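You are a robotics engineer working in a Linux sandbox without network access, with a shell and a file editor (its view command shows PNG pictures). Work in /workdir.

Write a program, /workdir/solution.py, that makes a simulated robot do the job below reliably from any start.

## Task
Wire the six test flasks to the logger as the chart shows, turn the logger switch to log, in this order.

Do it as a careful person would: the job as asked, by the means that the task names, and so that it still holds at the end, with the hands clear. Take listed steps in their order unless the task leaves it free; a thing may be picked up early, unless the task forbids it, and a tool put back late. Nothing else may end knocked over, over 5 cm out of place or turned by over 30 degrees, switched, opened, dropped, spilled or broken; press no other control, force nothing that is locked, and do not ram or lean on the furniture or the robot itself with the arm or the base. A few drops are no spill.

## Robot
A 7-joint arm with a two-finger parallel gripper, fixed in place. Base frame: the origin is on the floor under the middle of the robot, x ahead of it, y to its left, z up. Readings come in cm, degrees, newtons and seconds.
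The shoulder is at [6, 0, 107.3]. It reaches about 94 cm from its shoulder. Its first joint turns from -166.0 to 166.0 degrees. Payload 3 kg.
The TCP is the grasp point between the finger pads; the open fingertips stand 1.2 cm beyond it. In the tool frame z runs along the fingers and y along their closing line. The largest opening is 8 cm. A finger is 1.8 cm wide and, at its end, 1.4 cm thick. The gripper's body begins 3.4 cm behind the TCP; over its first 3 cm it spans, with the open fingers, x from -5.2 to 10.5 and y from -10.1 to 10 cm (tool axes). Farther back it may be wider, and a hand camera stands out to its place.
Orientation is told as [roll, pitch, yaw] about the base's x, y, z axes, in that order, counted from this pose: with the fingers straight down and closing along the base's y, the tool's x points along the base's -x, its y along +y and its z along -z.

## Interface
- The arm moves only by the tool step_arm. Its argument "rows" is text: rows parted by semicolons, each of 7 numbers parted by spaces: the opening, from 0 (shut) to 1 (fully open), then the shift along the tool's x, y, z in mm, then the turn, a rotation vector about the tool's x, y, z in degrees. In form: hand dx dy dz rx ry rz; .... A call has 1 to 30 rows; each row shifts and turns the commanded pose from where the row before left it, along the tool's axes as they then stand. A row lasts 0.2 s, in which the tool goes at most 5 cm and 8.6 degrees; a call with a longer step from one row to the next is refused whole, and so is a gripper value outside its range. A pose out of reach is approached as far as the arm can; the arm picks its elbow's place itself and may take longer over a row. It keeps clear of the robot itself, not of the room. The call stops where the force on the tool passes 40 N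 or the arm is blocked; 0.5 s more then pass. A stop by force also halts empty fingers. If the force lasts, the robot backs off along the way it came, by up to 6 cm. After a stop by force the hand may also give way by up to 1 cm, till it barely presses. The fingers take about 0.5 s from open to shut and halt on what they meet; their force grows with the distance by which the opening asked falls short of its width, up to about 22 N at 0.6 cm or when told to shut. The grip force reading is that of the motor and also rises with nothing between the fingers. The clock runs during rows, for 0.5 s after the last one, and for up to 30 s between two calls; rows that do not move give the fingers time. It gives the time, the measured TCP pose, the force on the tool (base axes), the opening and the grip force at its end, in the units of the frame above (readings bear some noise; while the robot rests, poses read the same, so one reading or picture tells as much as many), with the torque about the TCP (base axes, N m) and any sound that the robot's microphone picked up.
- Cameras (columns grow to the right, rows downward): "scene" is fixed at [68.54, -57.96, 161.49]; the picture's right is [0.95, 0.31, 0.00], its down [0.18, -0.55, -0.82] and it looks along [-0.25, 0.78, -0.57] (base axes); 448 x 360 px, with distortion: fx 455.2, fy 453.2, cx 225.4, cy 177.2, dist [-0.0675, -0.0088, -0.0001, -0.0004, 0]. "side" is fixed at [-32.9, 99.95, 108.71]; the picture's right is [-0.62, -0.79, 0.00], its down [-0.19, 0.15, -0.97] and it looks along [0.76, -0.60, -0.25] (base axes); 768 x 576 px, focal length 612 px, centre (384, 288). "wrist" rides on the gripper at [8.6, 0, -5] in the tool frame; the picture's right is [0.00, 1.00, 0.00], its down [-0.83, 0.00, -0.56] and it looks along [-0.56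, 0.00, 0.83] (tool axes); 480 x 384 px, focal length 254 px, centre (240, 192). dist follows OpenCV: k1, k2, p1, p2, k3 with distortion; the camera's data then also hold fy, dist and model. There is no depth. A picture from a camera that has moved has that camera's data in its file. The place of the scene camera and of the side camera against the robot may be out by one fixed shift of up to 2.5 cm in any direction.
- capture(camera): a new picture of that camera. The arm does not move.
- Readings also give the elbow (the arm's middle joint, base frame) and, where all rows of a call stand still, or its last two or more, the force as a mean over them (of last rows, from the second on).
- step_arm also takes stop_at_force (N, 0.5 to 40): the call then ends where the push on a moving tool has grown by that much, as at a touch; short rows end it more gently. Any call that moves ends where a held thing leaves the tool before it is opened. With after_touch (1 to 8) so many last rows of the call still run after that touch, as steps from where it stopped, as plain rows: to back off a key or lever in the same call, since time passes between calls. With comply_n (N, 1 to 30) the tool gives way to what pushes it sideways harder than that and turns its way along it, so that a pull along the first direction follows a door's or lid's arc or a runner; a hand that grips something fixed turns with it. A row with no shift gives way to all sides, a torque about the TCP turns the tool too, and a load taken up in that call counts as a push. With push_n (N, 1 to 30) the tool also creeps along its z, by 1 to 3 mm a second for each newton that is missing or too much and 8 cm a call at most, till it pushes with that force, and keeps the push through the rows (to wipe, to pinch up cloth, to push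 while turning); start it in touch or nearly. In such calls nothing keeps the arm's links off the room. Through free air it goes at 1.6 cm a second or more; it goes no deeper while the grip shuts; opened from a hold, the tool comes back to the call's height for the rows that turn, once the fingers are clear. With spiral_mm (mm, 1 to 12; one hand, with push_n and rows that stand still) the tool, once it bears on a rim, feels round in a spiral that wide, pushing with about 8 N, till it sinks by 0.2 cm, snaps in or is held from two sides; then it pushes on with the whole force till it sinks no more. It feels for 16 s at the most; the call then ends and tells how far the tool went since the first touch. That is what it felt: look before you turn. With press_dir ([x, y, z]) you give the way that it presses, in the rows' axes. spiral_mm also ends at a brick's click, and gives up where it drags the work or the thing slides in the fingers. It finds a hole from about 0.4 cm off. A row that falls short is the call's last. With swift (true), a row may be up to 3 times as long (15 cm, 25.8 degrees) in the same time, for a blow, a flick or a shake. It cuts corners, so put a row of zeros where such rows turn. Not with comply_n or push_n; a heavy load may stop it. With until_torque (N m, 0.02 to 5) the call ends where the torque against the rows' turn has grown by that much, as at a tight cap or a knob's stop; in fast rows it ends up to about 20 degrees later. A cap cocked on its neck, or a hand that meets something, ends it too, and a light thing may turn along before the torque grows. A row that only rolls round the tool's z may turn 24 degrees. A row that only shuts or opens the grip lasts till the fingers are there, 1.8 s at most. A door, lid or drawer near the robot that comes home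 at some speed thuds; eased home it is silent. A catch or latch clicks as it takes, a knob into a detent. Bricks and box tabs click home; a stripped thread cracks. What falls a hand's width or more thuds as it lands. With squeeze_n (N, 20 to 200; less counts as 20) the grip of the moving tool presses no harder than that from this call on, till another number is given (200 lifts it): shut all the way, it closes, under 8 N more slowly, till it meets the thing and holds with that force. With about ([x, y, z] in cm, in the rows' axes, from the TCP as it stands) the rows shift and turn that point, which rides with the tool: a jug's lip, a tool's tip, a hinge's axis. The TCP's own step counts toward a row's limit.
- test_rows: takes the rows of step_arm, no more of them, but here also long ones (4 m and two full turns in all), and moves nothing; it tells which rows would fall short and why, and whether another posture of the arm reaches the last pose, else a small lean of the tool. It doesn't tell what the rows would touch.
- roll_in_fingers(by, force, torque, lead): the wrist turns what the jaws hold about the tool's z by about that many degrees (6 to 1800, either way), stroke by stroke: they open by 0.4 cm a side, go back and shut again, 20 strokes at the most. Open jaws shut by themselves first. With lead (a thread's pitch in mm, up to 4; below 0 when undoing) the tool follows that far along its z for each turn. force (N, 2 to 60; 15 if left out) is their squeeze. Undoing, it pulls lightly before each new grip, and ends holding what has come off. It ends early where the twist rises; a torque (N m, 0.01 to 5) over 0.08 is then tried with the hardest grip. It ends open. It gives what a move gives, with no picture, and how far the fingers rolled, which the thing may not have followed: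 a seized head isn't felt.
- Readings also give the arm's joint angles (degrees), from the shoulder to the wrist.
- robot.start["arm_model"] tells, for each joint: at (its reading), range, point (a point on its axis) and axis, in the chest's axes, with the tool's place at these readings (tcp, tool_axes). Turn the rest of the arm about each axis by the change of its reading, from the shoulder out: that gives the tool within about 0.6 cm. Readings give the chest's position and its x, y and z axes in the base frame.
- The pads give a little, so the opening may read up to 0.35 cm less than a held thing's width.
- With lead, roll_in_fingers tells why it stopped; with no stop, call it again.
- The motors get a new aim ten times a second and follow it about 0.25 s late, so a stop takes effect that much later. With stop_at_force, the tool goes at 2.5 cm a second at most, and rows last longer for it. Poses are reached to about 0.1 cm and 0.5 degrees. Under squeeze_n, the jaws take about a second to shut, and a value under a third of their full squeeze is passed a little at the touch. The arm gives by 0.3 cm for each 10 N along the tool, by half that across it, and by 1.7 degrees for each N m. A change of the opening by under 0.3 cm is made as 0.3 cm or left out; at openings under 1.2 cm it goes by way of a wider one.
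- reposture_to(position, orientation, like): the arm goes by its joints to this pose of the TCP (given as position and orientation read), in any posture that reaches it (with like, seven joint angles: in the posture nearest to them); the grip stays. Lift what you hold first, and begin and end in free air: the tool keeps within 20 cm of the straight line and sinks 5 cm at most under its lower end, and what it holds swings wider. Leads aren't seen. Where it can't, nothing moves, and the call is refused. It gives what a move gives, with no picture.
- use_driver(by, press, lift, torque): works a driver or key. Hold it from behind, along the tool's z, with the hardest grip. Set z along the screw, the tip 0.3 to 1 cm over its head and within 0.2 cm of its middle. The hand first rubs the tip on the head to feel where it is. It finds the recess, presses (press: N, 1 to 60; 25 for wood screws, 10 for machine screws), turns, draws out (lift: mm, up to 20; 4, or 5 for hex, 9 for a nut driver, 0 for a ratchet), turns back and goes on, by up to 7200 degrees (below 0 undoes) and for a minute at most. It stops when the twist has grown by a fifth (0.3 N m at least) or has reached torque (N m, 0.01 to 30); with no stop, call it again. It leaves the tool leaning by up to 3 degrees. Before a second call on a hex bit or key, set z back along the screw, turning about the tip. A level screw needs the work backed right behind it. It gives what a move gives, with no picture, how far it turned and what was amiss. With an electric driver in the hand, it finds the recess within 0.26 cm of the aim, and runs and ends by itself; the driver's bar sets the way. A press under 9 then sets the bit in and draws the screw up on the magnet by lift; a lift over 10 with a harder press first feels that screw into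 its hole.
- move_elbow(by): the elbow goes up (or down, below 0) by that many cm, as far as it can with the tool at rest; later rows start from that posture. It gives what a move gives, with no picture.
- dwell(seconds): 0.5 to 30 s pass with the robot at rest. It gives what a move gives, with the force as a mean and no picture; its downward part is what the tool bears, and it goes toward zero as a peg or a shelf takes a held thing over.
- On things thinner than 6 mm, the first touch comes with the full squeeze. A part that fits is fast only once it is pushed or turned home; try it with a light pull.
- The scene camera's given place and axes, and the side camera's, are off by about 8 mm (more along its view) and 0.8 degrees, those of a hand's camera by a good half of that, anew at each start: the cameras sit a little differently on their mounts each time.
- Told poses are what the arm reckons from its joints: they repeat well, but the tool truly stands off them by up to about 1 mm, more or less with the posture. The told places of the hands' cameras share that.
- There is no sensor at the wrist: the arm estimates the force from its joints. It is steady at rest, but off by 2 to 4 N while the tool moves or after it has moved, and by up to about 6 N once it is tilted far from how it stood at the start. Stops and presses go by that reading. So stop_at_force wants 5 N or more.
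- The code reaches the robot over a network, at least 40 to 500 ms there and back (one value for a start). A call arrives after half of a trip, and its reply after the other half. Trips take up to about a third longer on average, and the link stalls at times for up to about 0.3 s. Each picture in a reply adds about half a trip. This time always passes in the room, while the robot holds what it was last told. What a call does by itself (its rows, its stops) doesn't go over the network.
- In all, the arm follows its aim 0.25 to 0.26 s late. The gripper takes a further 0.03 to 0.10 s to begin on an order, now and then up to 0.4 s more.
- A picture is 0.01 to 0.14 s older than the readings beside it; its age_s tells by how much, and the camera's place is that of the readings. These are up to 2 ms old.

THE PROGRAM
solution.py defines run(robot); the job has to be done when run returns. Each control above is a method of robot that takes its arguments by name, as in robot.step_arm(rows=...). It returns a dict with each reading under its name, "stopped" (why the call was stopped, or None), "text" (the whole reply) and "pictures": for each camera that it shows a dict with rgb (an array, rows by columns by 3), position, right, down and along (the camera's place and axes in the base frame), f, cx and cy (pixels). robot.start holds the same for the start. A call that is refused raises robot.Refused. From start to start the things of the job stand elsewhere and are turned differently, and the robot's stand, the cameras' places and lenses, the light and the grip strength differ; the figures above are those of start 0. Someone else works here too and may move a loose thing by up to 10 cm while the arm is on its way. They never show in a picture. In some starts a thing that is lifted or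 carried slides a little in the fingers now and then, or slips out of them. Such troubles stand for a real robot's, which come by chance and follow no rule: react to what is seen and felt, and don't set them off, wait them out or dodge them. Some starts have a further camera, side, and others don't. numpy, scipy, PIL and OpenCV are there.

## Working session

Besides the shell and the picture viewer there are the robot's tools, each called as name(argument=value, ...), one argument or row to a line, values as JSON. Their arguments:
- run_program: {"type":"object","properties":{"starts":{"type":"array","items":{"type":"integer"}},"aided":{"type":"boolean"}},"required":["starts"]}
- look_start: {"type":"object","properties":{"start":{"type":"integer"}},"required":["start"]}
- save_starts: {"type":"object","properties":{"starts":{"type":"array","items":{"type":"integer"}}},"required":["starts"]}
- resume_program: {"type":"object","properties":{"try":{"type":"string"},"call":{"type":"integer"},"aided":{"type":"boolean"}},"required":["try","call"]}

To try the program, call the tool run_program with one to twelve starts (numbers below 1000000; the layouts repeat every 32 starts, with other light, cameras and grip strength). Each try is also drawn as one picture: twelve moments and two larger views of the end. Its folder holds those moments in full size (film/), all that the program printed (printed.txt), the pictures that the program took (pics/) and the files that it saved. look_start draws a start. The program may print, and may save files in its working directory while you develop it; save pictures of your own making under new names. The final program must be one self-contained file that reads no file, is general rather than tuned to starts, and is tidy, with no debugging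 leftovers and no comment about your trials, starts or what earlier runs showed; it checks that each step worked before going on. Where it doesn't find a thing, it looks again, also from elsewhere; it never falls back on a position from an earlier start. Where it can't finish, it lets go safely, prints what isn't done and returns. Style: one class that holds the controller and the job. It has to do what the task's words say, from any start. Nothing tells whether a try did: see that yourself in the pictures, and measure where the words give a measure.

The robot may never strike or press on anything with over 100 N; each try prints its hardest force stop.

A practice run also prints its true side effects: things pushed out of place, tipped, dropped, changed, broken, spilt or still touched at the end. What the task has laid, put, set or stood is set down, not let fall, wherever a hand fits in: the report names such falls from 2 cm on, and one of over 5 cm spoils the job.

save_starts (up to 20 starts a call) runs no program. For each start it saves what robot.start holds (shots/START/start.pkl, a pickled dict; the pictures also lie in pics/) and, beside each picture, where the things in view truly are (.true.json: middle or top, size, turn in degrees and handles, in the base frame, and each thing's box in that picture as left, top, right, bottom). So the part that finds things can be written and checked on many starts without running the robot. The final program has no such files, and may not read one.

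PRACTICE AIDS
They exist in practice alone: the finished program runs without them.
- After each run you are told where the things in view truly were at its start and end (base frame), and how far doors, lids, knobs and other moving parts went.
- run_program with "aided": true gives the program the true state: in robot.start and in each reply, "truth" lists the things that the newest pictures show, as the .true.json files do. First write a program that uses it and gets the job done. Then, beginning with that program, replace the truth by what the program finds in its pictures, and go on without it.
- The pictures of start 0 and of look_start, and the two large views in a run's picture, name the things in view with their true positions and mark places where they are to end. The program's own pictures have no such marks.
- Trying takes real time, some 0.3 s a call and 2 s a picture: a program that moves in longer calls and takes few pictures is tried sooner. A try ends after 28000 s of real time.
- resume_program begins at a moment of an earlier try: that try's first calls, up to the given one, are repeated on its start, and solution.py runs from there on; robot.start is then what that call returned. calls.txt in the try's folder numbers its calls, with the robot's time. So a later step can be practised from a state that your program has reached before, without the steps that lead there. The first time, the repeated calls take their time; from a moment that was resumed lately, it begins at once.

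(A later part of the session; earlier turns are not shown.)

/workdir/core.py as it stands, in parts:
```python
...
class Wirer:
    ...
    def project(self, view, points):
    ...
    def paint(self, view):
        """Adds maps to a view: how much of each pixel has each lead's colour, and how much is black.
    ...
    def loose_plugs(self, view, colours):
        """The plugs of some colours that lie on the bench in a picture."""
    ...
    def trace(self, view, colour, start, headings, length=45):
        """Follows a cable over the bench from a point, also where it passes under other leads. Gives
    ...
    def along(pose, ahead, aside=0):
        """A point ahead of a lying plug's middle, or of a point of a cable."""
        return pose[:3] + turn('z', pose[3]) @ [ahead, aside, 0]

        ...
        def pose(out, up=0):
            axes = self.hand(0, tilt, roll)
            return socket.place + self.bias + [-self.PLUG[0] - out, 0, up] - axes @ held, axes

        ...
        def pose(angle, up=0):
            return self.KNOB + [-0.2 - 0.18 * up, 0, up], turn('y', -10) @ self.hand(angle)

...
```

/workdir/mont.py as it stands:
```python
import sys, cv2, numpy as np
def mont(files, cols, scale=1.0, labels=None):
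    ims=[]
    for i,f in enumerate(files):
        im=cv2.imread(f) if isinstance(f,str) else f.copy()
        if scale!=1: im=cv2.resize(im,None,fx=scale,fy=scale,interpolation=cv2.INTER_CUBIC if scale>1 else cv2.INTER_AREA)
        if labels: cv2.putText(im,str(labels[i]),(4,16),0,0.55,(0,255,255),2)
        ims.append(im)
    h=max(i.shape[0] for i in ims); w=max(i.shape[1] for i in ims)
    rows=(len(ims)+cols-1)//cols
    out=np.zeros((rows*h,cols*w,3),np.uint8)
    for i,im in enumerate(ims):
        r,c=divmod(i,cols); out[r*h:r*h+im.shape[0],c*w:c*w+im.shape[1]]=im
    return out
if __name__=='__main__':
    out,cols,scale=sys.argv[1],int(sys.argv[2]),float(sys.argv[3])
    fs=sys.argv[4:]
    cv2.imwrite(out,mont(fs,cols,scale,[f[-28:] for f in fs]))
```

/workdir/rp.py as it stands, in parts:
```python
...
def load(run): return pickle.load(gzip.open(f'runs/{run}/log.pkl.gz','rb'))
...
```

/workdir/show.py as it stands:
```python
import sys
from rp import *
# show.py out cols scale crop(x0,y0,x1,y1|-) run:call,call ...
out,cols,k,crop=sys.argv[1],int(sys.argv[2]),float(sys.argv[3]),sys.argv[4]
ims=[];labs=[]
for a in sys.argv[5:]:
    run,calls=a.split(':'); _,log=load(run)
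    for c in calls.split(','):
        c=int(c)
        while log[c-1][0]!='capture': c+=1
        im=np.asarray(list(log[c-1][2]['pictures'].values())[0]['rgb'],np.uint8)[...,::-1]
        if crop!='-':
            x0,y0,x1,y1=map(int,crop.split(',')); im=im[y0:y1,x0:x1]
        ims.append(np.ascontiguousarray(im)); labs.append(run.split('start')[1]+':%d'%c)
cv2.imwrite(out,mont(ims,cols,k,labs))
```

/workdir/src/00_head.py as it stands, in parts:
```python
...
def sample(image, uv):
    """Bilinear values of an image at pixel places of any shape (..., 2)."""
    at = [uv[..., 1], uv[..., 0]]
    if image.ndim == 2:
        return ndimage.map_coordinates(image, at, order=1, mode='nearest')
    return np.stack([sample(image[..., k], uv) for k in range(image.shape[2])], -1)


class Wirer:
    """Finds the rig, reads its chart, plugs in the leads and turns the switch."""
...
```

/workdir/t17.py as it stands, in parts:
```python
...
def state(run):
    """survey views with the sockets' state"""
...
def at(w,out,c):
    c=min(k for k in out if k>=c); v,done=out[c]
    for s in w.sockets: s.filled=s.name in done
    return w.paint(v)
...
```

```bash
cd /workdir; python3 t28.py fill 013 015 016 020 | paste - - ; echo; python3 t28.py move 013 015 016 020 | paste - -
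```

```text
13  33 19 c ye g0.1 p0.3 h0.0 | re 0.1/0.0>0.2/0.0	13  35 34 c or g0.1 p0.0 h0.4 | wh 0.0/0.0>0.2/0.3
13  35 49 c wh g0.2 p0.3 h0.0 | re 0.1/0.0>0.0/0.0 bl 0.0/0.0>0.0/0.7	13  36 62 c gr g0.1 p0.3 h0.3 | ye 0.0/0.2>0.0/0.1
13  37 34 c gr g0.1 p0.3 h0.0 | re 0.2/0.0>0.1/0.0	13  38 46 c bl g0.2 p0.0 h0.5 | wh 0.0/0.1>0.0/0.0
13  38 90 c or g0.1 p0.2 h0.0 | re 0.2/0.0>0.2/0.0	13  38 200 f wh g0.0 p0.5 h0.0 | or 0.0/0.1>0.1/0.0
13  42 71 c re g0.1 p0.3 h0.0 | or 0.1/0.0>0.0/0.0	13  42 100 c or g0.0 p0.2 h0.4 | bl 1.5/0.0>1.5/0.0
13  42 147 f gr g0.1 p0.2 h0.0 | re 0.2/0.0>0.1/0.0	13  45 170 f wh g0.0 p0.3 h0.0 | or 0.0/0.0>0.0/0.0
15  43 49 c re g0.2 p0.3 h0.0 | or 0.1/0.0>0.1/0.0	15  43 137 f ye g0.3 p0.2 h0.0 | re 0.1/0.1>0.2/0.0
15  46 49 c or g0.1 p0.0 h0.5 | wh 0.0/0.1>0.1/0.0	15  47 49 c bl g0.0 p0.0 h0.6 | wh 0.0/0.0>0.0/0.0
15  49 51 c wh g0.0 p0.0 h0.6 | or 0.1/0.0>GONE	15  51 35 c wh g0.0 p0.0 h0.5 | or 0.1/0.3>0.2/0.8
15  51 80 c or g0.3 p0.8 h0.0 | gr 0.2/0.8>0.2/0.8	15  52 66 c bl g0.1 p0.0 h0.6 | wh 0.1/0.0>0.1/0.0
15  56 105 c or g0.0 p0.3 h0.0 | wh 0.2/0.5>0.2/0.5	15  69 60 c gr g0.1 p0.3 h0.0 | re 0.0/0.0>0.0/0.0
15  69 117 c or g0.1 p0.3 h0.0 | ye 0.2/0.3>0.2/0.0	15  69 162 f ye g0.1 p0.3 h0.0 | re 0.5/0.0>0.5/0.0
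15  69 192 f bl g0.3 p0.5 h0.0 | or 0.0/0.0>0.9/0.0 wh 0.0/0.2>1.1/0.1	16  39 63 c re g0.0 p0.0 h0.5 | ye 0.0/0.2>0.3/0.2
16  44 49 c bl g0.1 p0.0 h0.5 | wh 0.6/0.0>0.0/0.0	16  44 152 f re g0.1 p0.0 h0.5 | gr 0.1/0.5>1.1/0.2
16  58 50 c or g0.2 p0.1 h0.3 | bl 0.1/0.8>0.1/0.8	16  60 34 c wh g0.0 p0.0 h0.6 | ye 0.1/0.0>0.2/0.0 bl 0.1/0.0>0.3/0.3
16  60 64 c bl g0.5 p0.3 h0.0 | re 0.1/0.3>0.1/0.3	16  60 158 c ye g0.8 p0.8 h0.0 | re 2.1/0.8>3.4/0.7
16  63 46 c wh g0.1 p0.0 h0.6 | bl 0.0/0.0>0.0/0.0	20 101 35 c gr g0.1 p0.3 h0.0 | re 0.1/0.0>0.0/0.0
20 101 143 f ye g0.1 p0.3 h0.0 | re 0.4/0.0>0.4/0.0	20 101 175 f bl g0.3 p0.5 h0.0 | or 0.0/0.0>0.1/0.0
20 102 75 c re g0.2 p0.3 h0.0 | or 0.0/0.1>0.0/0.1	20 102 105 c bl g0.1 p0.0 h0.5 | wh 0.0/0.3>0.0/0.3
20 102 121 c wh g0.0 p0.3 h0.5 | or 0.1/0.1>3.2/0.0	20 102 231 f wh g0.0 p0.3 h0.2 | or 0.0/0.1>0.1/0.0
20 105 83 c or g0.2 p0.0 h0.3 | bl 0.0/0.8>0.0/0.8	20 107 95 c ye g0.1 p0.4 h0.0 | re 1.1/0.0>0.1/0.0
20 107 144 f ye g0.1 p0.2 h0.0 | re 0.1/0.1>0.1/0.0	20 107 178 f wh g0.0 p0.1 h0.5 | bl 0.4/0.2>3.1/0.5
20 108 51 c bl g0.1 p0.0 h0.5 | wh 0.8/0.0>0.0/0.0	20 109 234 f wh g0.0 p0.2 h0.0 | or 0.1/0.0>0.1/0.0
20 124 47 c wh g0.0 p0.0 h0.6 | ye 0.2/0.0>0.1/0.0	20 140 52 c bl g0.1 p0.0 h0.5 | wh 0.8/0.0>0.0/0.0
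20 156 35 c re g0.1 p0.3 h0.0 | or 0.1/0.0>0.1/0.0	

13  33 49 T re g0.8 p0.0 > g0.2 p0.0 best 0.8>0.2	13  33 78 P bl g0.1 p0.3 > g0.1 p0.2 best 1.1>0.8
13  33 90 P or g0.3 p0.0 > g0.1 p0.0 best 0.8>0.0	13  35 64 P ye g0.1 p0.0 > g0.2 p0.0 best 0.8>0.0
13  36 19 P or g0.4 p0.0 > g0.1 p0.0 best 0.8>0.0	13  36 77 P re g0.1 p0.0 > g0.2 p0.2 best 0.8>0.1
13  37 64 P or g0.1 p0.0 > g0.3 p0.0 best 1.0>0.1	13  38 19 T gr g0.8 p0.0 > g0.2 p0.0 best 0.6>0.2
13  38 63 P or g0.1 p0.0 > g0.1 p0.0 best 1.0>0.0	13  38 105 P re g0.2 p0.0 > g0.1 p0.0 best 1.1>0.1
13  38 230 T bl g0.7 p0.2 > g0.1 p0.8 best 0.9>0.9	13  40 65 P bl g0.1 p0.0 > g0.1 p0.0 best 1.1>1.1
13  40 77 T or g0.8 p0.0 > g0.2 p0.0 best 1.1>0.2	13  42 35 P bl g1.0 p0.0 > g2.6 p0.0 best 0.8>0.8 BAD
13  42 43 P re g0.2 p0.0 > g0.2 p0.3 best 0.8>0.0	13  42 87 P wh g0.6 p0.2 > g0.0 p0.1 best 1.4>0.6
13  45 96 T or g3.1 p0.8 > g0.1 p0.6 best 3.9>0.7	13  45 200 T bl g0.7 p0.2 > g1.2 p0.2 best 0.9>1.4 BAD
13  45 209 T bl g1.2 p0.2 > g0.0 p0.2 best 1.4>0.2	15  43 65 P or g0.1 p0.0 > g0.1 p0.0 best 0.7>0.0
15  43 173 P bl g0.7 p0.2 > g0.4 p0.1 best 0.9>0.0	15  43 216 T bl g1.1 p0.2 > g0.7 p0.2 best 1.4>0.9
15  46 96 T bl g3.1 p0.0 > g0.1 p0.0 best 3.1>0.1	15  47 64 P or g0.1 p0.0 > g0.1 p0.0 best 0.7>0.0
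15  47 121 T gr g1.4 p0.0 > g0.1 p0.0 best 1.0>0.1	15  49 66 P ye g0.3 p0.0 > g0.1 p0.0 best 1.2>0.2
15  52 81 P or g0.2 p0.0 > g0.2 p0.0 best 1.1>0.0	15  53 50 P or g0.1 p0.0 > g0.1 p0.0 best 1.0>0.0
15  53 92 P re g0.1 p0.0 > g0.2 p0.0 best 1.0>0.1	15  54 79 P or g0.1 p0.0 > g0.2 p0.0 best 1.0>0.0
15  56 49 P ye g0.0 p0.0 > g0.1 p0.0 best 1.0>0.1	15  56 92 P wh g0.0 p0.4 > g0.2 p0.5 best 1.1>0.3
15  69 90 P or g0.1 p0.0 > g0.1 p0.3 best 1.1>0.1	15  69 207 T wh g1.1 p0.1 > g0.0 p0.0 best 1.2>0.0
16  34 140 T ye g1.2 p0.2 > g0.1 p0.6 best 1.4>0.6	16  34 196 T or g2.8 p0.0 > g0.1 p0.0 best 2.8>0.1
16  39 50 P gr g0.3 p0.0 > g0.1 p0.0 best 0.7>0.5	16  39 108 T ye g1.4 p0.2 > g0.2 p0.0 best 0.8>0.1
16  44 64 P or g0.0 p0.0 > g0.1 p0.0 best 1.0>0.0	16  44 109 T ye g0.9 p0.8 > g0.2 p0.1 best 1.7>0.3
16  44 167 T gr g1.1 p0.2 > g0.1 p0.2 best 1.3>0.3	16  50 34 P or g0.1 p0.0 > g0.1 p0.0 best 1.0>0.0
16  50 76 T gr g0.5 p0.6 > g0.0 p0.0 best 1.1>0.0	16  57 34 P or g0.0 p0.0 > g0.1 p0.0 best 1.0>0.0
16  57 77 P re g0.1 p0.0 > g0.1 p0.0 best 1.3>0.8	16  57 89 P gr g0.1 p0.0 > g0.0 p0.0 best 0.8>0.2
16  57 146 T or g1.3 p0.0 > GONE best 1.3>9.0	16  58 66 P re g0.2 p0.0 > g0.1 p0.3 best 0.8>0.2
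16  59 80 P or g0.1 p0.0 > g0.1 p0.0 best 1.2>0.2	16  60 80 T re g0.1 p0.3 > g1.4 p0.3 best 1.1>2.3
16  60 91 T re g1.4 p0.3 > g2.1 p0.3 best 2.3>3.4	16  60 102 T ye g1.3 p0.7 > g0.7 p0.8 best 3.4>3.0
16  60 113 T re g3.1 p0.3 > g2.6 p0.3 best 3.0>3.0	16  60 124 T re g2.6 p0.3 > g2.3 p0.5 best 3.0>3.6
16  60 135 T ye g1.3 p0.8 > g0.8 p0.8 best 3.6>3.1	16  60 146 T ye g0.8 p0.8 > g0.8 p0.8 best 3.1>1.6
16  60 173 T re g3.4 p0.7 > g0.3 p0.0 best 4.1>0.3	16  60 199 T gr g1.6 p0.0 > g1.0 p0.0 best 1.1>0.3 SNAGGED
16  60 226 T gr g1.2 p0.0 > g2.3 p0.0 best 1.2>2.3 SNAGGED	16  60 238 T gr g2.3 p0.0 > g2.5 p0.0 best 2.3>2.5 SNAGGED
16  60 250 T gr g2.5 p0.0 > g1.6 p0.0 best 2.5>1.6 SNAGGED	16  60 262 T gr g1.6 p0.0 > g0.0 p0.0 best 1.6>0.0
16  63 34 P or g0.1 p0.0 > g0.1 p0.0 best 1.1>0.7	16  63 93 P ye g0.2 p0.0 > g0.2 p0.0 best 1.1>0.2
20 101 67 P or g0.1 p0.0 > g0.1 p0.0 best 0.9>0.1	20 102 20 T gr g0.9 p0.0 > g0.1 p0.0 best 0.7>0.1
20 102 47 P re g0.1 p0.0 > g0.2 p0.3 best 0.7>0.1	20 102 92 P or g0.0 p0.1 > g0.1 p0.1 best 0.8>0.6
20 102 138 T or g3.2 p0.0 > g0.0 p0.2 best 3.2>0.2	20 107 35 P or g0.1 p0.0 > g0.1 p0.0 best 0.7>0.0
20 107 194 T bl g3.1 p0.5 > g0.0 p0.2 best 1.1>0.2 BAD	20 108 67 P or g0.1 p0.0 > g0.1 p0.0 best 1.0>0.0
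20 108 112 T ye g0.9 p0.8 > g0.3 p0.1 best 1.7>0.4	20 109 101 T or g3.1 p0.8 > g0.1 p0.3 best 3.9>0.4
20 124 35 P bl g0.2 p0.0 > g0.2 p0.0 best 0.8>0.6	20 124 96 T re g0.1 p0.3 > g1.2 p0.3 best 1.1>2.0
20 124 107 T re g1.2 p0.3 > g2.5 p0.3 best 2.0>3.4	20 125 20 T wh g0.8 p0.0 > g0.0 p0.0 best 0.8>0.0
20 125 212 T bl g0.6 p0.2 > g0.2 p0.2 best 0.8>0.3	20 140 68 P or g0.0 p0.0 > g0.1 p0.0 best 1.0>0.0
20 140 113 T ye g0.9 p0.8 > g0.1 p0.2 best 1.7>0.3	20 156 116 T gr g1.9 p0.0 > g0.0 p0.0 best 1.3>0.0 SNAGGED
```

```bash
cd /workdir; python3 show.py v/b.png 1 4 130,90,330,230 020_start124:267; python3 show.py v/c.png 2 1.46 - 020_start124:268,272; python3 -c "
import cv2,numpy as np
a,b=cv2.imread('v/b.png'),cv2.imread('v/c.png'); h=min(len(a),len(b)); cv2.imwrite('v/a.png',np.hstack([a[:h],b[:h]]))"
```

```text
(no output)
```

View /workdir/v/a.png

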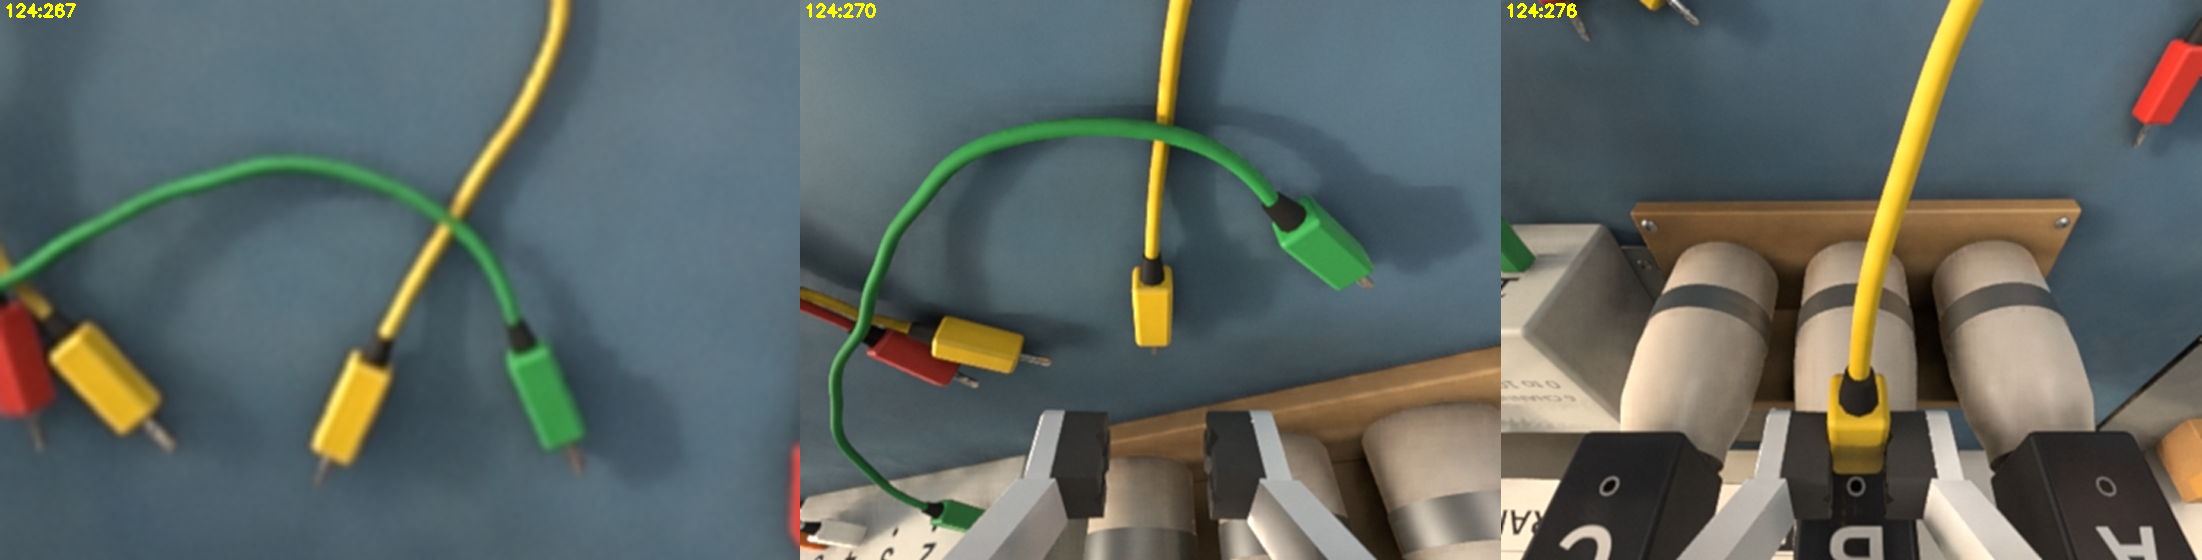

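```bash
cd /workdir; grep -v "#v" runs/020_start124/dbg.txt | awk '/^survey 517/{p=1} p' | grep -E "^survey|TOW|PARK|SNAG|^--|BAD|STEREO|UNSEEN|EMPTY|RESEAT|LOST|ASKEW|limit|RESULT" | awk '/^survey/{if(s)next; s=1} !/^survey|None None/{s=0} !/None None/{print}' | sed "s/'ahead.*cost'/c/; s/{'tilt'//; s/  */ /g; s/0\.[0-9][0-9] \([a-z]\)/ \1/g" | cut -c1-100 | paste - - | cut -c1-200 | sed -n 8,80p
```

```text
 TOW green [ 3.3 11.01 0. ] [-10. 8.] [-11.77 13.19 -27. ] 18.1 2.68 None	 BAD GRIP 0.0 0.0
survey 677 re(-12.9,16.9,8) ye(-12.4,20.1,48) ye(-1.8,28.9,166)0.41	 UNSEEN [('green', 141), ('green', 83), ('green', 1)]
 TOW green [-30. 24.21 0. ] [-19. 23.] [-28.36 18.94 139.5 ] 8.6 1.27 None	 SNAGGED [-23.97 22.76 2.63] [4.5, 1.7, -0.6]
survey 716 re(-12.5,16.6,20) ye(-12.6,19.6,58) ye(-1.5,28.4,167)0.47	 UNSEEN [('green', 83), ('green', 74), ('green', 1)]
 TOW green [-30.81 22.66 0. ] [-11. 25.] [-27.36 16.3 149.7 ] 10.6 0.51 None	 SNAGGED [-21.08 24.51 1.77] [5.1, 2.0, 0.1]
survey 757 re(-12.4,16.6,27) ye(-12.7,19.5,64) ye(-1.8,28.0,169) gr(-22.1,27.2,115)0.67	-- green flask C try 0 : 12.0, c: 0.39}
survey 774 or(-15.3,-42.4,1) bl(-9.7,-34.1,-15) wh(-6.4,-38.7,-21)0.77	-- white flask E try 0 : 12.0, c: 0.0}
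survey 790 or(-15.3,-42.4,1) bl(-9.7,-34.1,-16)0.72	-- blue flask D try 0 : 12.0, c: 0.15}
survey 806 or(-15.2,-42.4,1)0.70	-- orange flask F try 0 : 12.0, c: 0.1}
 RESEAT channel 1 0.16 False	 BAD GRIP 2.38 4.86
inspect 829 EMPTY channel 2 channel 3 channel 1	 RESEAT channel 1 0.16 True
inspect 846 EMPTY channel 2 channel 3 channel 1	inspect 849 EMPTY channel 2 channel 3
inspect 852 EMPTY channel 2 channel 3	RESULT ['channel 2', 'channel 3'] tries 10 moves 27
survey 860 re(-12.4,16.4,23) ye(-12.7,19.3,64)0.64	 TOW yellow [-12.72 19.29 64.38] [-14. 25.] [-24.49 16.03 -67.62] 16.6 0.77 0.85
survey 871 re(-14.7,23.4,6)0.55	-- red channel 2 try 0 : 12.0, c: 1.23}
 BAD GRIP 2.34 0.63	 STEREO 883 red [-14.59 23.65 0.59 7.22 -5.09 0. ] 0.65
survey 885 re(-14.7,23.4,4)0.52	 TOW red [-14.7 23.45 4.05] [-16. 19.] [-27.78 20.73 -0.45] 13.6 0.54 2.3
survey 896 re(-14.6,23.4,14)0.58	 TOW red [-14.56 23.37 14.06] [-16. 19.] [-27.83 19.65 -5.44] 14.1 0.84 2.45
survey 907 re(-14.4,23.1,12)0.56	 TOW red [-14.35 23.06 12.11] [-10. 25.] [-27.67 19.41 -4.4 ] 14.1 0.83 2.45
survey 918 re(-10.7,27.9,10)0.77	-- red channel 2 try 1 : 12.0, c: 0.65}
 BAD GRIP 2.42 0.66	 STEREO 930 red [-10.55 28.3 0.59 12.54 -5.6 0. ] 0.69
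survey 932 re(-10.7,27.9,10)0.75	-- red channel 2 try 2 : 12.0, c: 1.74}
 BAD GRIP 2.34 0.68	 STEREO 944 red [-10.47 28.34 0.62 11.57 -6.33 0. ] 0.69
survey 946 re(-10.6,28.0,13)0.75	 TOW red [-10.6 27.96 13.25] [-14. 23.] [-23.36 24.38 1.25] 13.6 0.44 3.06
 BAD GRIP 0.0 0.26	 STEREO 959 red [-10.58 28.21 0.62 12.55 -5.55 0. ] 0.68
survey 961 re(-10.7,27.8,11)0.77	 TOW red [-10.72 27.83 11.15] [-16. 22.] [-20.96 24.25 11.15] 11.1 1.38 2.97
 BAD GRIP 0.0 0.25	 STEREO 974 red [-10.61 27.97 0.53 10.71 -3.97 0. ] 0.69
survey 976 re(-10.7,27.7,11)0.68	 TOW red [-10.73 27.66 11.47] [-14. 23.] [-24.31 23.6 -8.76] 14.6 1.48 3.01
survey 987 re(-11.1,27.5,8)0.69	 TOW red [-11.11 27.48 7.92] [-14. 23.] [-23.51 24.19 4.92] 13.1 1.42 3.0
 BAD GRIP 0.0 0.28	 STEREO 1000 red [-11.18 27.82 0.55 9.96 -5.63 0. ] 0.68
survey 1002 re(-11.3,27.5,12)0.72	-- red channel 2 try 3 : 12.0, c: 2.86}
 BAD GRIP 2.42 0.69	 STEREO 1014 red [-11.17 27.92 0.61 12.19 -4.56 0. ] 0.68
survey 1016 re(-11.3,27.6,12)0.71	 TOW red [-11.28 27.61 12.11] [-14. 23.] [-25.44 23.78 -9.39] 15.1 1.5 4.24
survey 1027 	-- yellow channel 3 try 0 : 12.0, c: 0.1}
survey 1067 	-- yellow channel 3 try 1 : 12.0, c: 0.11}
survey 1109 	-- yellow channel 3 try 2 : 12.0, c: 0.12}
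survey 1133 re(-6.2,-1.3,-58)0.48	 TOW red [ -6.15 -1.32 -57.54] [-10. 9.] [-19.02 10.69 -57.54] 18.1 0.95 4.12
 BAD GRIP 0.0 0.26	 STEREO 1146 red [ -6.28 -0.94 1.18 -45.5 -17.69 0. ] 0.58
survey 1148 re(-6.0,-1.0,-56)0.52	 TOW red [ -6.04 -0.98 -56.03] [-10. 9.] [-18.41 8.73 -54.53] 16.1 1.23 4.01
 BAD GRIP 0.0 0.26	 STEREO 1161 red [ -6.13 -0.79 1.16 -41.99 -13.99 0. ] 0.6
survey 1163 re(-5.8,-0.9,-52)0.57	 TOW red [ -5.85 -0.86 -52.45] [-10. 9.] [-15.83 6.34 -37.45] 12.6 1.4 3.99
 BAD GRIP 0.0 0.31	 STEREO 1176 red [ -5.96 -0.52 1.19 -36.13 -15.88 0. ] 0.64
-- red channel 2 try 4 : 40.0, 'ahead': -0.5, 'aside': 0.0, 'opening': 3.0}	 BAD GRIP 2.94 2.41
inspect 1185 EMPTY channel 2	inspect 1188 EMPTY channel 2
inspect 1191 EMPTY channel 2	inspect 1194 EMPTY channel 2
 RESEAT flask C 0.19 False	inspect 1206 EMPTY flask C
RESULT ['channel 2'] tries 18 moves 39	 STEREO 1218 red [ -5.71 0. 1.18 -29.64 -13.51 0. ] 0.69
-- red channel 2 try 5 : 28.0, 'ahead': -0.5, 'aside': 0.0, 'opening': 3.0}	 BAD GRIP 2.97 2.4
 STEREO 1230 red [ -5.86 -0.37 1.13 -34.52 -14.29 0. ] 0.65	survey 1232 re(-5.6,-0.5,-45)0.70
 TOW red [ -5.59 -0.45 -45.49] [-10. 9.] [-17.97 6.78 -42.49] 14.6 1.17 6.24	 BAD GRIP 0.0 0.29
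 STEREO 1245 red [ -5.92 -0.45 1.13 -37.59 -13.07 0. ] 0.64	survey 1247 re(-5.7,-0.5,-44)0.68
 TOW red [ -5.66 -0.5 -44.45] [-10. 10.] [ -8.62 2.32 -39.95] 4.1 1.46 6.31	 BAD GRIP 1.57 0.63
 STEREO 1259 red [ -5.88 -0.56 1.1 -37.7 -7.26 0. ] 0.65	survey 1261 re(-5.7,-0.6,-42)0.74
 TOW red [ -5.68 -0.62 -42.34] [-10. 9.] [-14.63 4.65 -28.84] 10.6 1.86 6.31	 SNAGGED [-15.57 5.32 3.35] [2.5, 1.8, 0.1]
survey 1273 re(-5.8,-0.5,-45)0.75	 TOW red [ -5.8 -0.46 -44.89] [-10. 9.] [-10.48 3.33 -19.39] 6.1 1.75 6.28
 SNAGGED [-11.55 3.44 3.1 ] [-2.3, -1.6, -0.2]	survey 1285 re(-6.6,-0.9,-51)0.58
 TOW red [ -6.65 -0.93 -50.9 ] [-10. 9.] [-10.77 3.33 -20.4 ] 6.1 1.67 6.39	survey 1296 re(-10.4,7.1,-29)0.76
-- red channel 2 try 6 : 12.0, c: 1.12}	survey 1330 re(-10.2,6.7,9)0.75
-- red channel 2 try 7 : 12.0, c: 0.3}	inspect 1347 EMPTY channel 3
inspect 1350 EMPTY channel 3	inspect 1353 EMPTY channel 3
inspect 1356 EMPTY channel 3	RESULT ['channel 3'] tries 21 moves 44
```

```bash
cd /workdir; cat > t29.py <<'E'
# collects survey views with plugs and cables into S2.pkl
from t17 import *
import glob,os
from multiprocessing import Pool
def one(run):
    w,out=state(run); res=[]
    for c in sorted(out)[:14]:
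        v=at(w,out,c)
        wanted={s.colour for s in w.sockets if not s.filled}
        plugs=w.loose_plugs(v,[k for k in w.COLOURS if k in wanted])
        if len(plugs)<2: continue
        for p in plugs: p.cable=w.trace(v,p.colour,w.along(p.pose,-2.6),[p.pose[3]+180])
        small=SimpleNamespace(**{k:x for k,x in vars(v).items() if k not in('colour','leads','black','grey','rgb')}); small.rgb=v.rgb.astype(np.uint8)
        res.append((run,c,{k:getattr(w,k) for k in('origin','axes','mount','bench','tool_in_camera')},[(s.colour,s.name,s.place,s.filled) for s in w.sockets],small,plugs))
    return res
if __name__=='__main__':
    runs=[os.path.basename(p) for a in sys.argv[1:] for p in sorted(glob.glob(f'runs/{a}_*'))]
    with Pool(2) as p: R=p.map(one,runs,1)
    pickle.dump(sum(R,[]),open('S2.pkl','wb')); print(len(sum(R,[])))
E
time python3 t29.py 015 016 020
```

```text
316
real	5m11.048s
user	10m5.781s
sys	0m4.625s
```

```bash
cd /workdir; cat > s2.py <<'E'
from rp import *
S=pickle.load(open('S2.pkl','rb'))
_start,_=load('012_start0'); w=Wirer(SimpleNamespace(start=_start))
def get(k,paint=True):
    run,c,st,socks,small,plugs=S[k]
    vars(w).update(st); w.sockets=[SimpleNamespace(colour=a,name=b,place=p,filled=f,tries=0) for a,b,p,f in socks]
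    v=SimpleNamespace(**vars(small)); v.rgb=np.float32(v.rgb); v.grey=v.rgb.mean(2); v.plugs=plugs; v.name=run[1:3]+'_'+run.split('start')[1]+':%d'%c
    return w.paint(v) if paint else v
def find(name): return next(k for k,(run,c,*_) in enumerate(S) if run[1:3]+'_'+run.split('start')[1]+':%d'%c==name)
E
cat > t30.py <<'E'
from s2 import *
from itertools import combinations
def crossings(a,b):
    """index pairs at which two cables cross"""
    p,q=a[:-1,None,:2],b[None,:-1,:2]; u,v=np.diff(a[:,:2],axis=0)[:,None],np.diff(b[:,:2],axis=0)[None]
    cr=lambda x,y:x[...,0]*y[...,1]-x[...,1]*y[...,0]
    d=cr(u,v)+1e-9; s,t=cr(q-p,v)/d,cr(q-p,u)/d
    return np.argwhere((s>=0)&(s<1)&(t>=0)&(t<1))
def gap(v,cable,k,rival):
    img=np.sqrt(cv2.GaussianBlur(v.rgb,(0,0),0.5))
    at=np.clip(k+0.5+np.arange(-5,5.01,0.2),0,len(cable)-1)
    line=np.c_[[np.interp(at,np.arange(len(cable)),cable[:,i]) for i in range(3)]].T
    way=cable[min(k+3,len(cable)-1)]-cable[max(k-2,0)]; side=np.cross(way,[0,0,1])/np.linalg.norm(way)
    px=sample(img,w.project(v,line[:,None]+np.linspace(-0.3,0.3,9)[:,None]*side))
    return px
def own(colour): return np.sqrt(np.minimum(w.bench*w.COLOURS[colour],255))
def measure(v,a,i,b):
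    px=gap(v,a.cable,i,b)
    A=own(a.colour); B=own(b.colour); N=np.sqrt(w.bench)
    # brightest-own lateral sample per step
    way=A/np.linalg.norm(A)
    d=np.linalg.norm(px-A,axis=2); best=px[np.arange(len(px)),d.argmin(1)]
    local=np.median(best,0)
    d=np.linalg.norm(px-local,axis=2).min(1)
    return d[15:36].max(),local
res=[]
for k in range(len(S)):
    v=get(k,False)
    for a,b in combinations(v.plugs,2):
        if a.colour==b.colour or len(a.cable)<6 or len(b.cable)<6: continue
        for i,j in crossings(a.cable,b.cable):
            (ga,la),(gb,lb)=measure(v,a,i,b),measure(v,b,j,a); n=np.linalg.norm(la-lb)
            res.append((k,a.colour,b.colour,i,j,ga/n,gb/n,w.project(v,a.cable[i])))
pickle.dump(res,open('X.pkl','wb')); print(len(res))
r=np.array([(x[5]-x[6]) for x in res]); print(np.histogram(np.abs(r),[0,.05,.1,.15,.2,.3,.4,.6,1,9]))
E
python3 t30.py
cat > t31.py <<'E'
from s2 import *
import sys
res=pickle.load(open('X.pkl','rb')); lo,hi=float(sys.argv[1]),float(sys.argv[2]); ims=[];labs=[];seen=set()
for k,a,b,i,j,ga,gb,uv in sorted(res,key=lambda x:abs(x[5]-x[6])):
    key=(S[k][0],a,b,i//4,j//4)
    if not lo<=abs(ga-gb)<hi or key in seen or min(i,j)>30: continue
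    seen.add(key)
    im=cv2.getRectSubPix(np.ascontiguousarray(S[k][4].rgb[...,::-1]),(36,36),tuple(map(float,uv)))
    im=cv2.resize(im,None,fx=4,fy=4,interpolation=cv2.INTER_CUBIC)
    ims.append(im); labs.append('%d %s/%s %.2f'%(k,*((a[0],b[0]) if ga<gb else (b[0],a[0])),abs(ga-gb)))
print(len(ims)); cv2.imwrite('v/a.png',mont(ims[:72],12,1,labs[:72]))
E
python3 t31.py 0 9
```

```text
280
(array([  1,   2,   2,   2,  10,  13,  63, 181,   6]), array([0.  , 0.05, 0.1 , 0.15, 0.2 , 0.3 , 0.4 , 0.6 , 1.  , 9.  ]))
107
```

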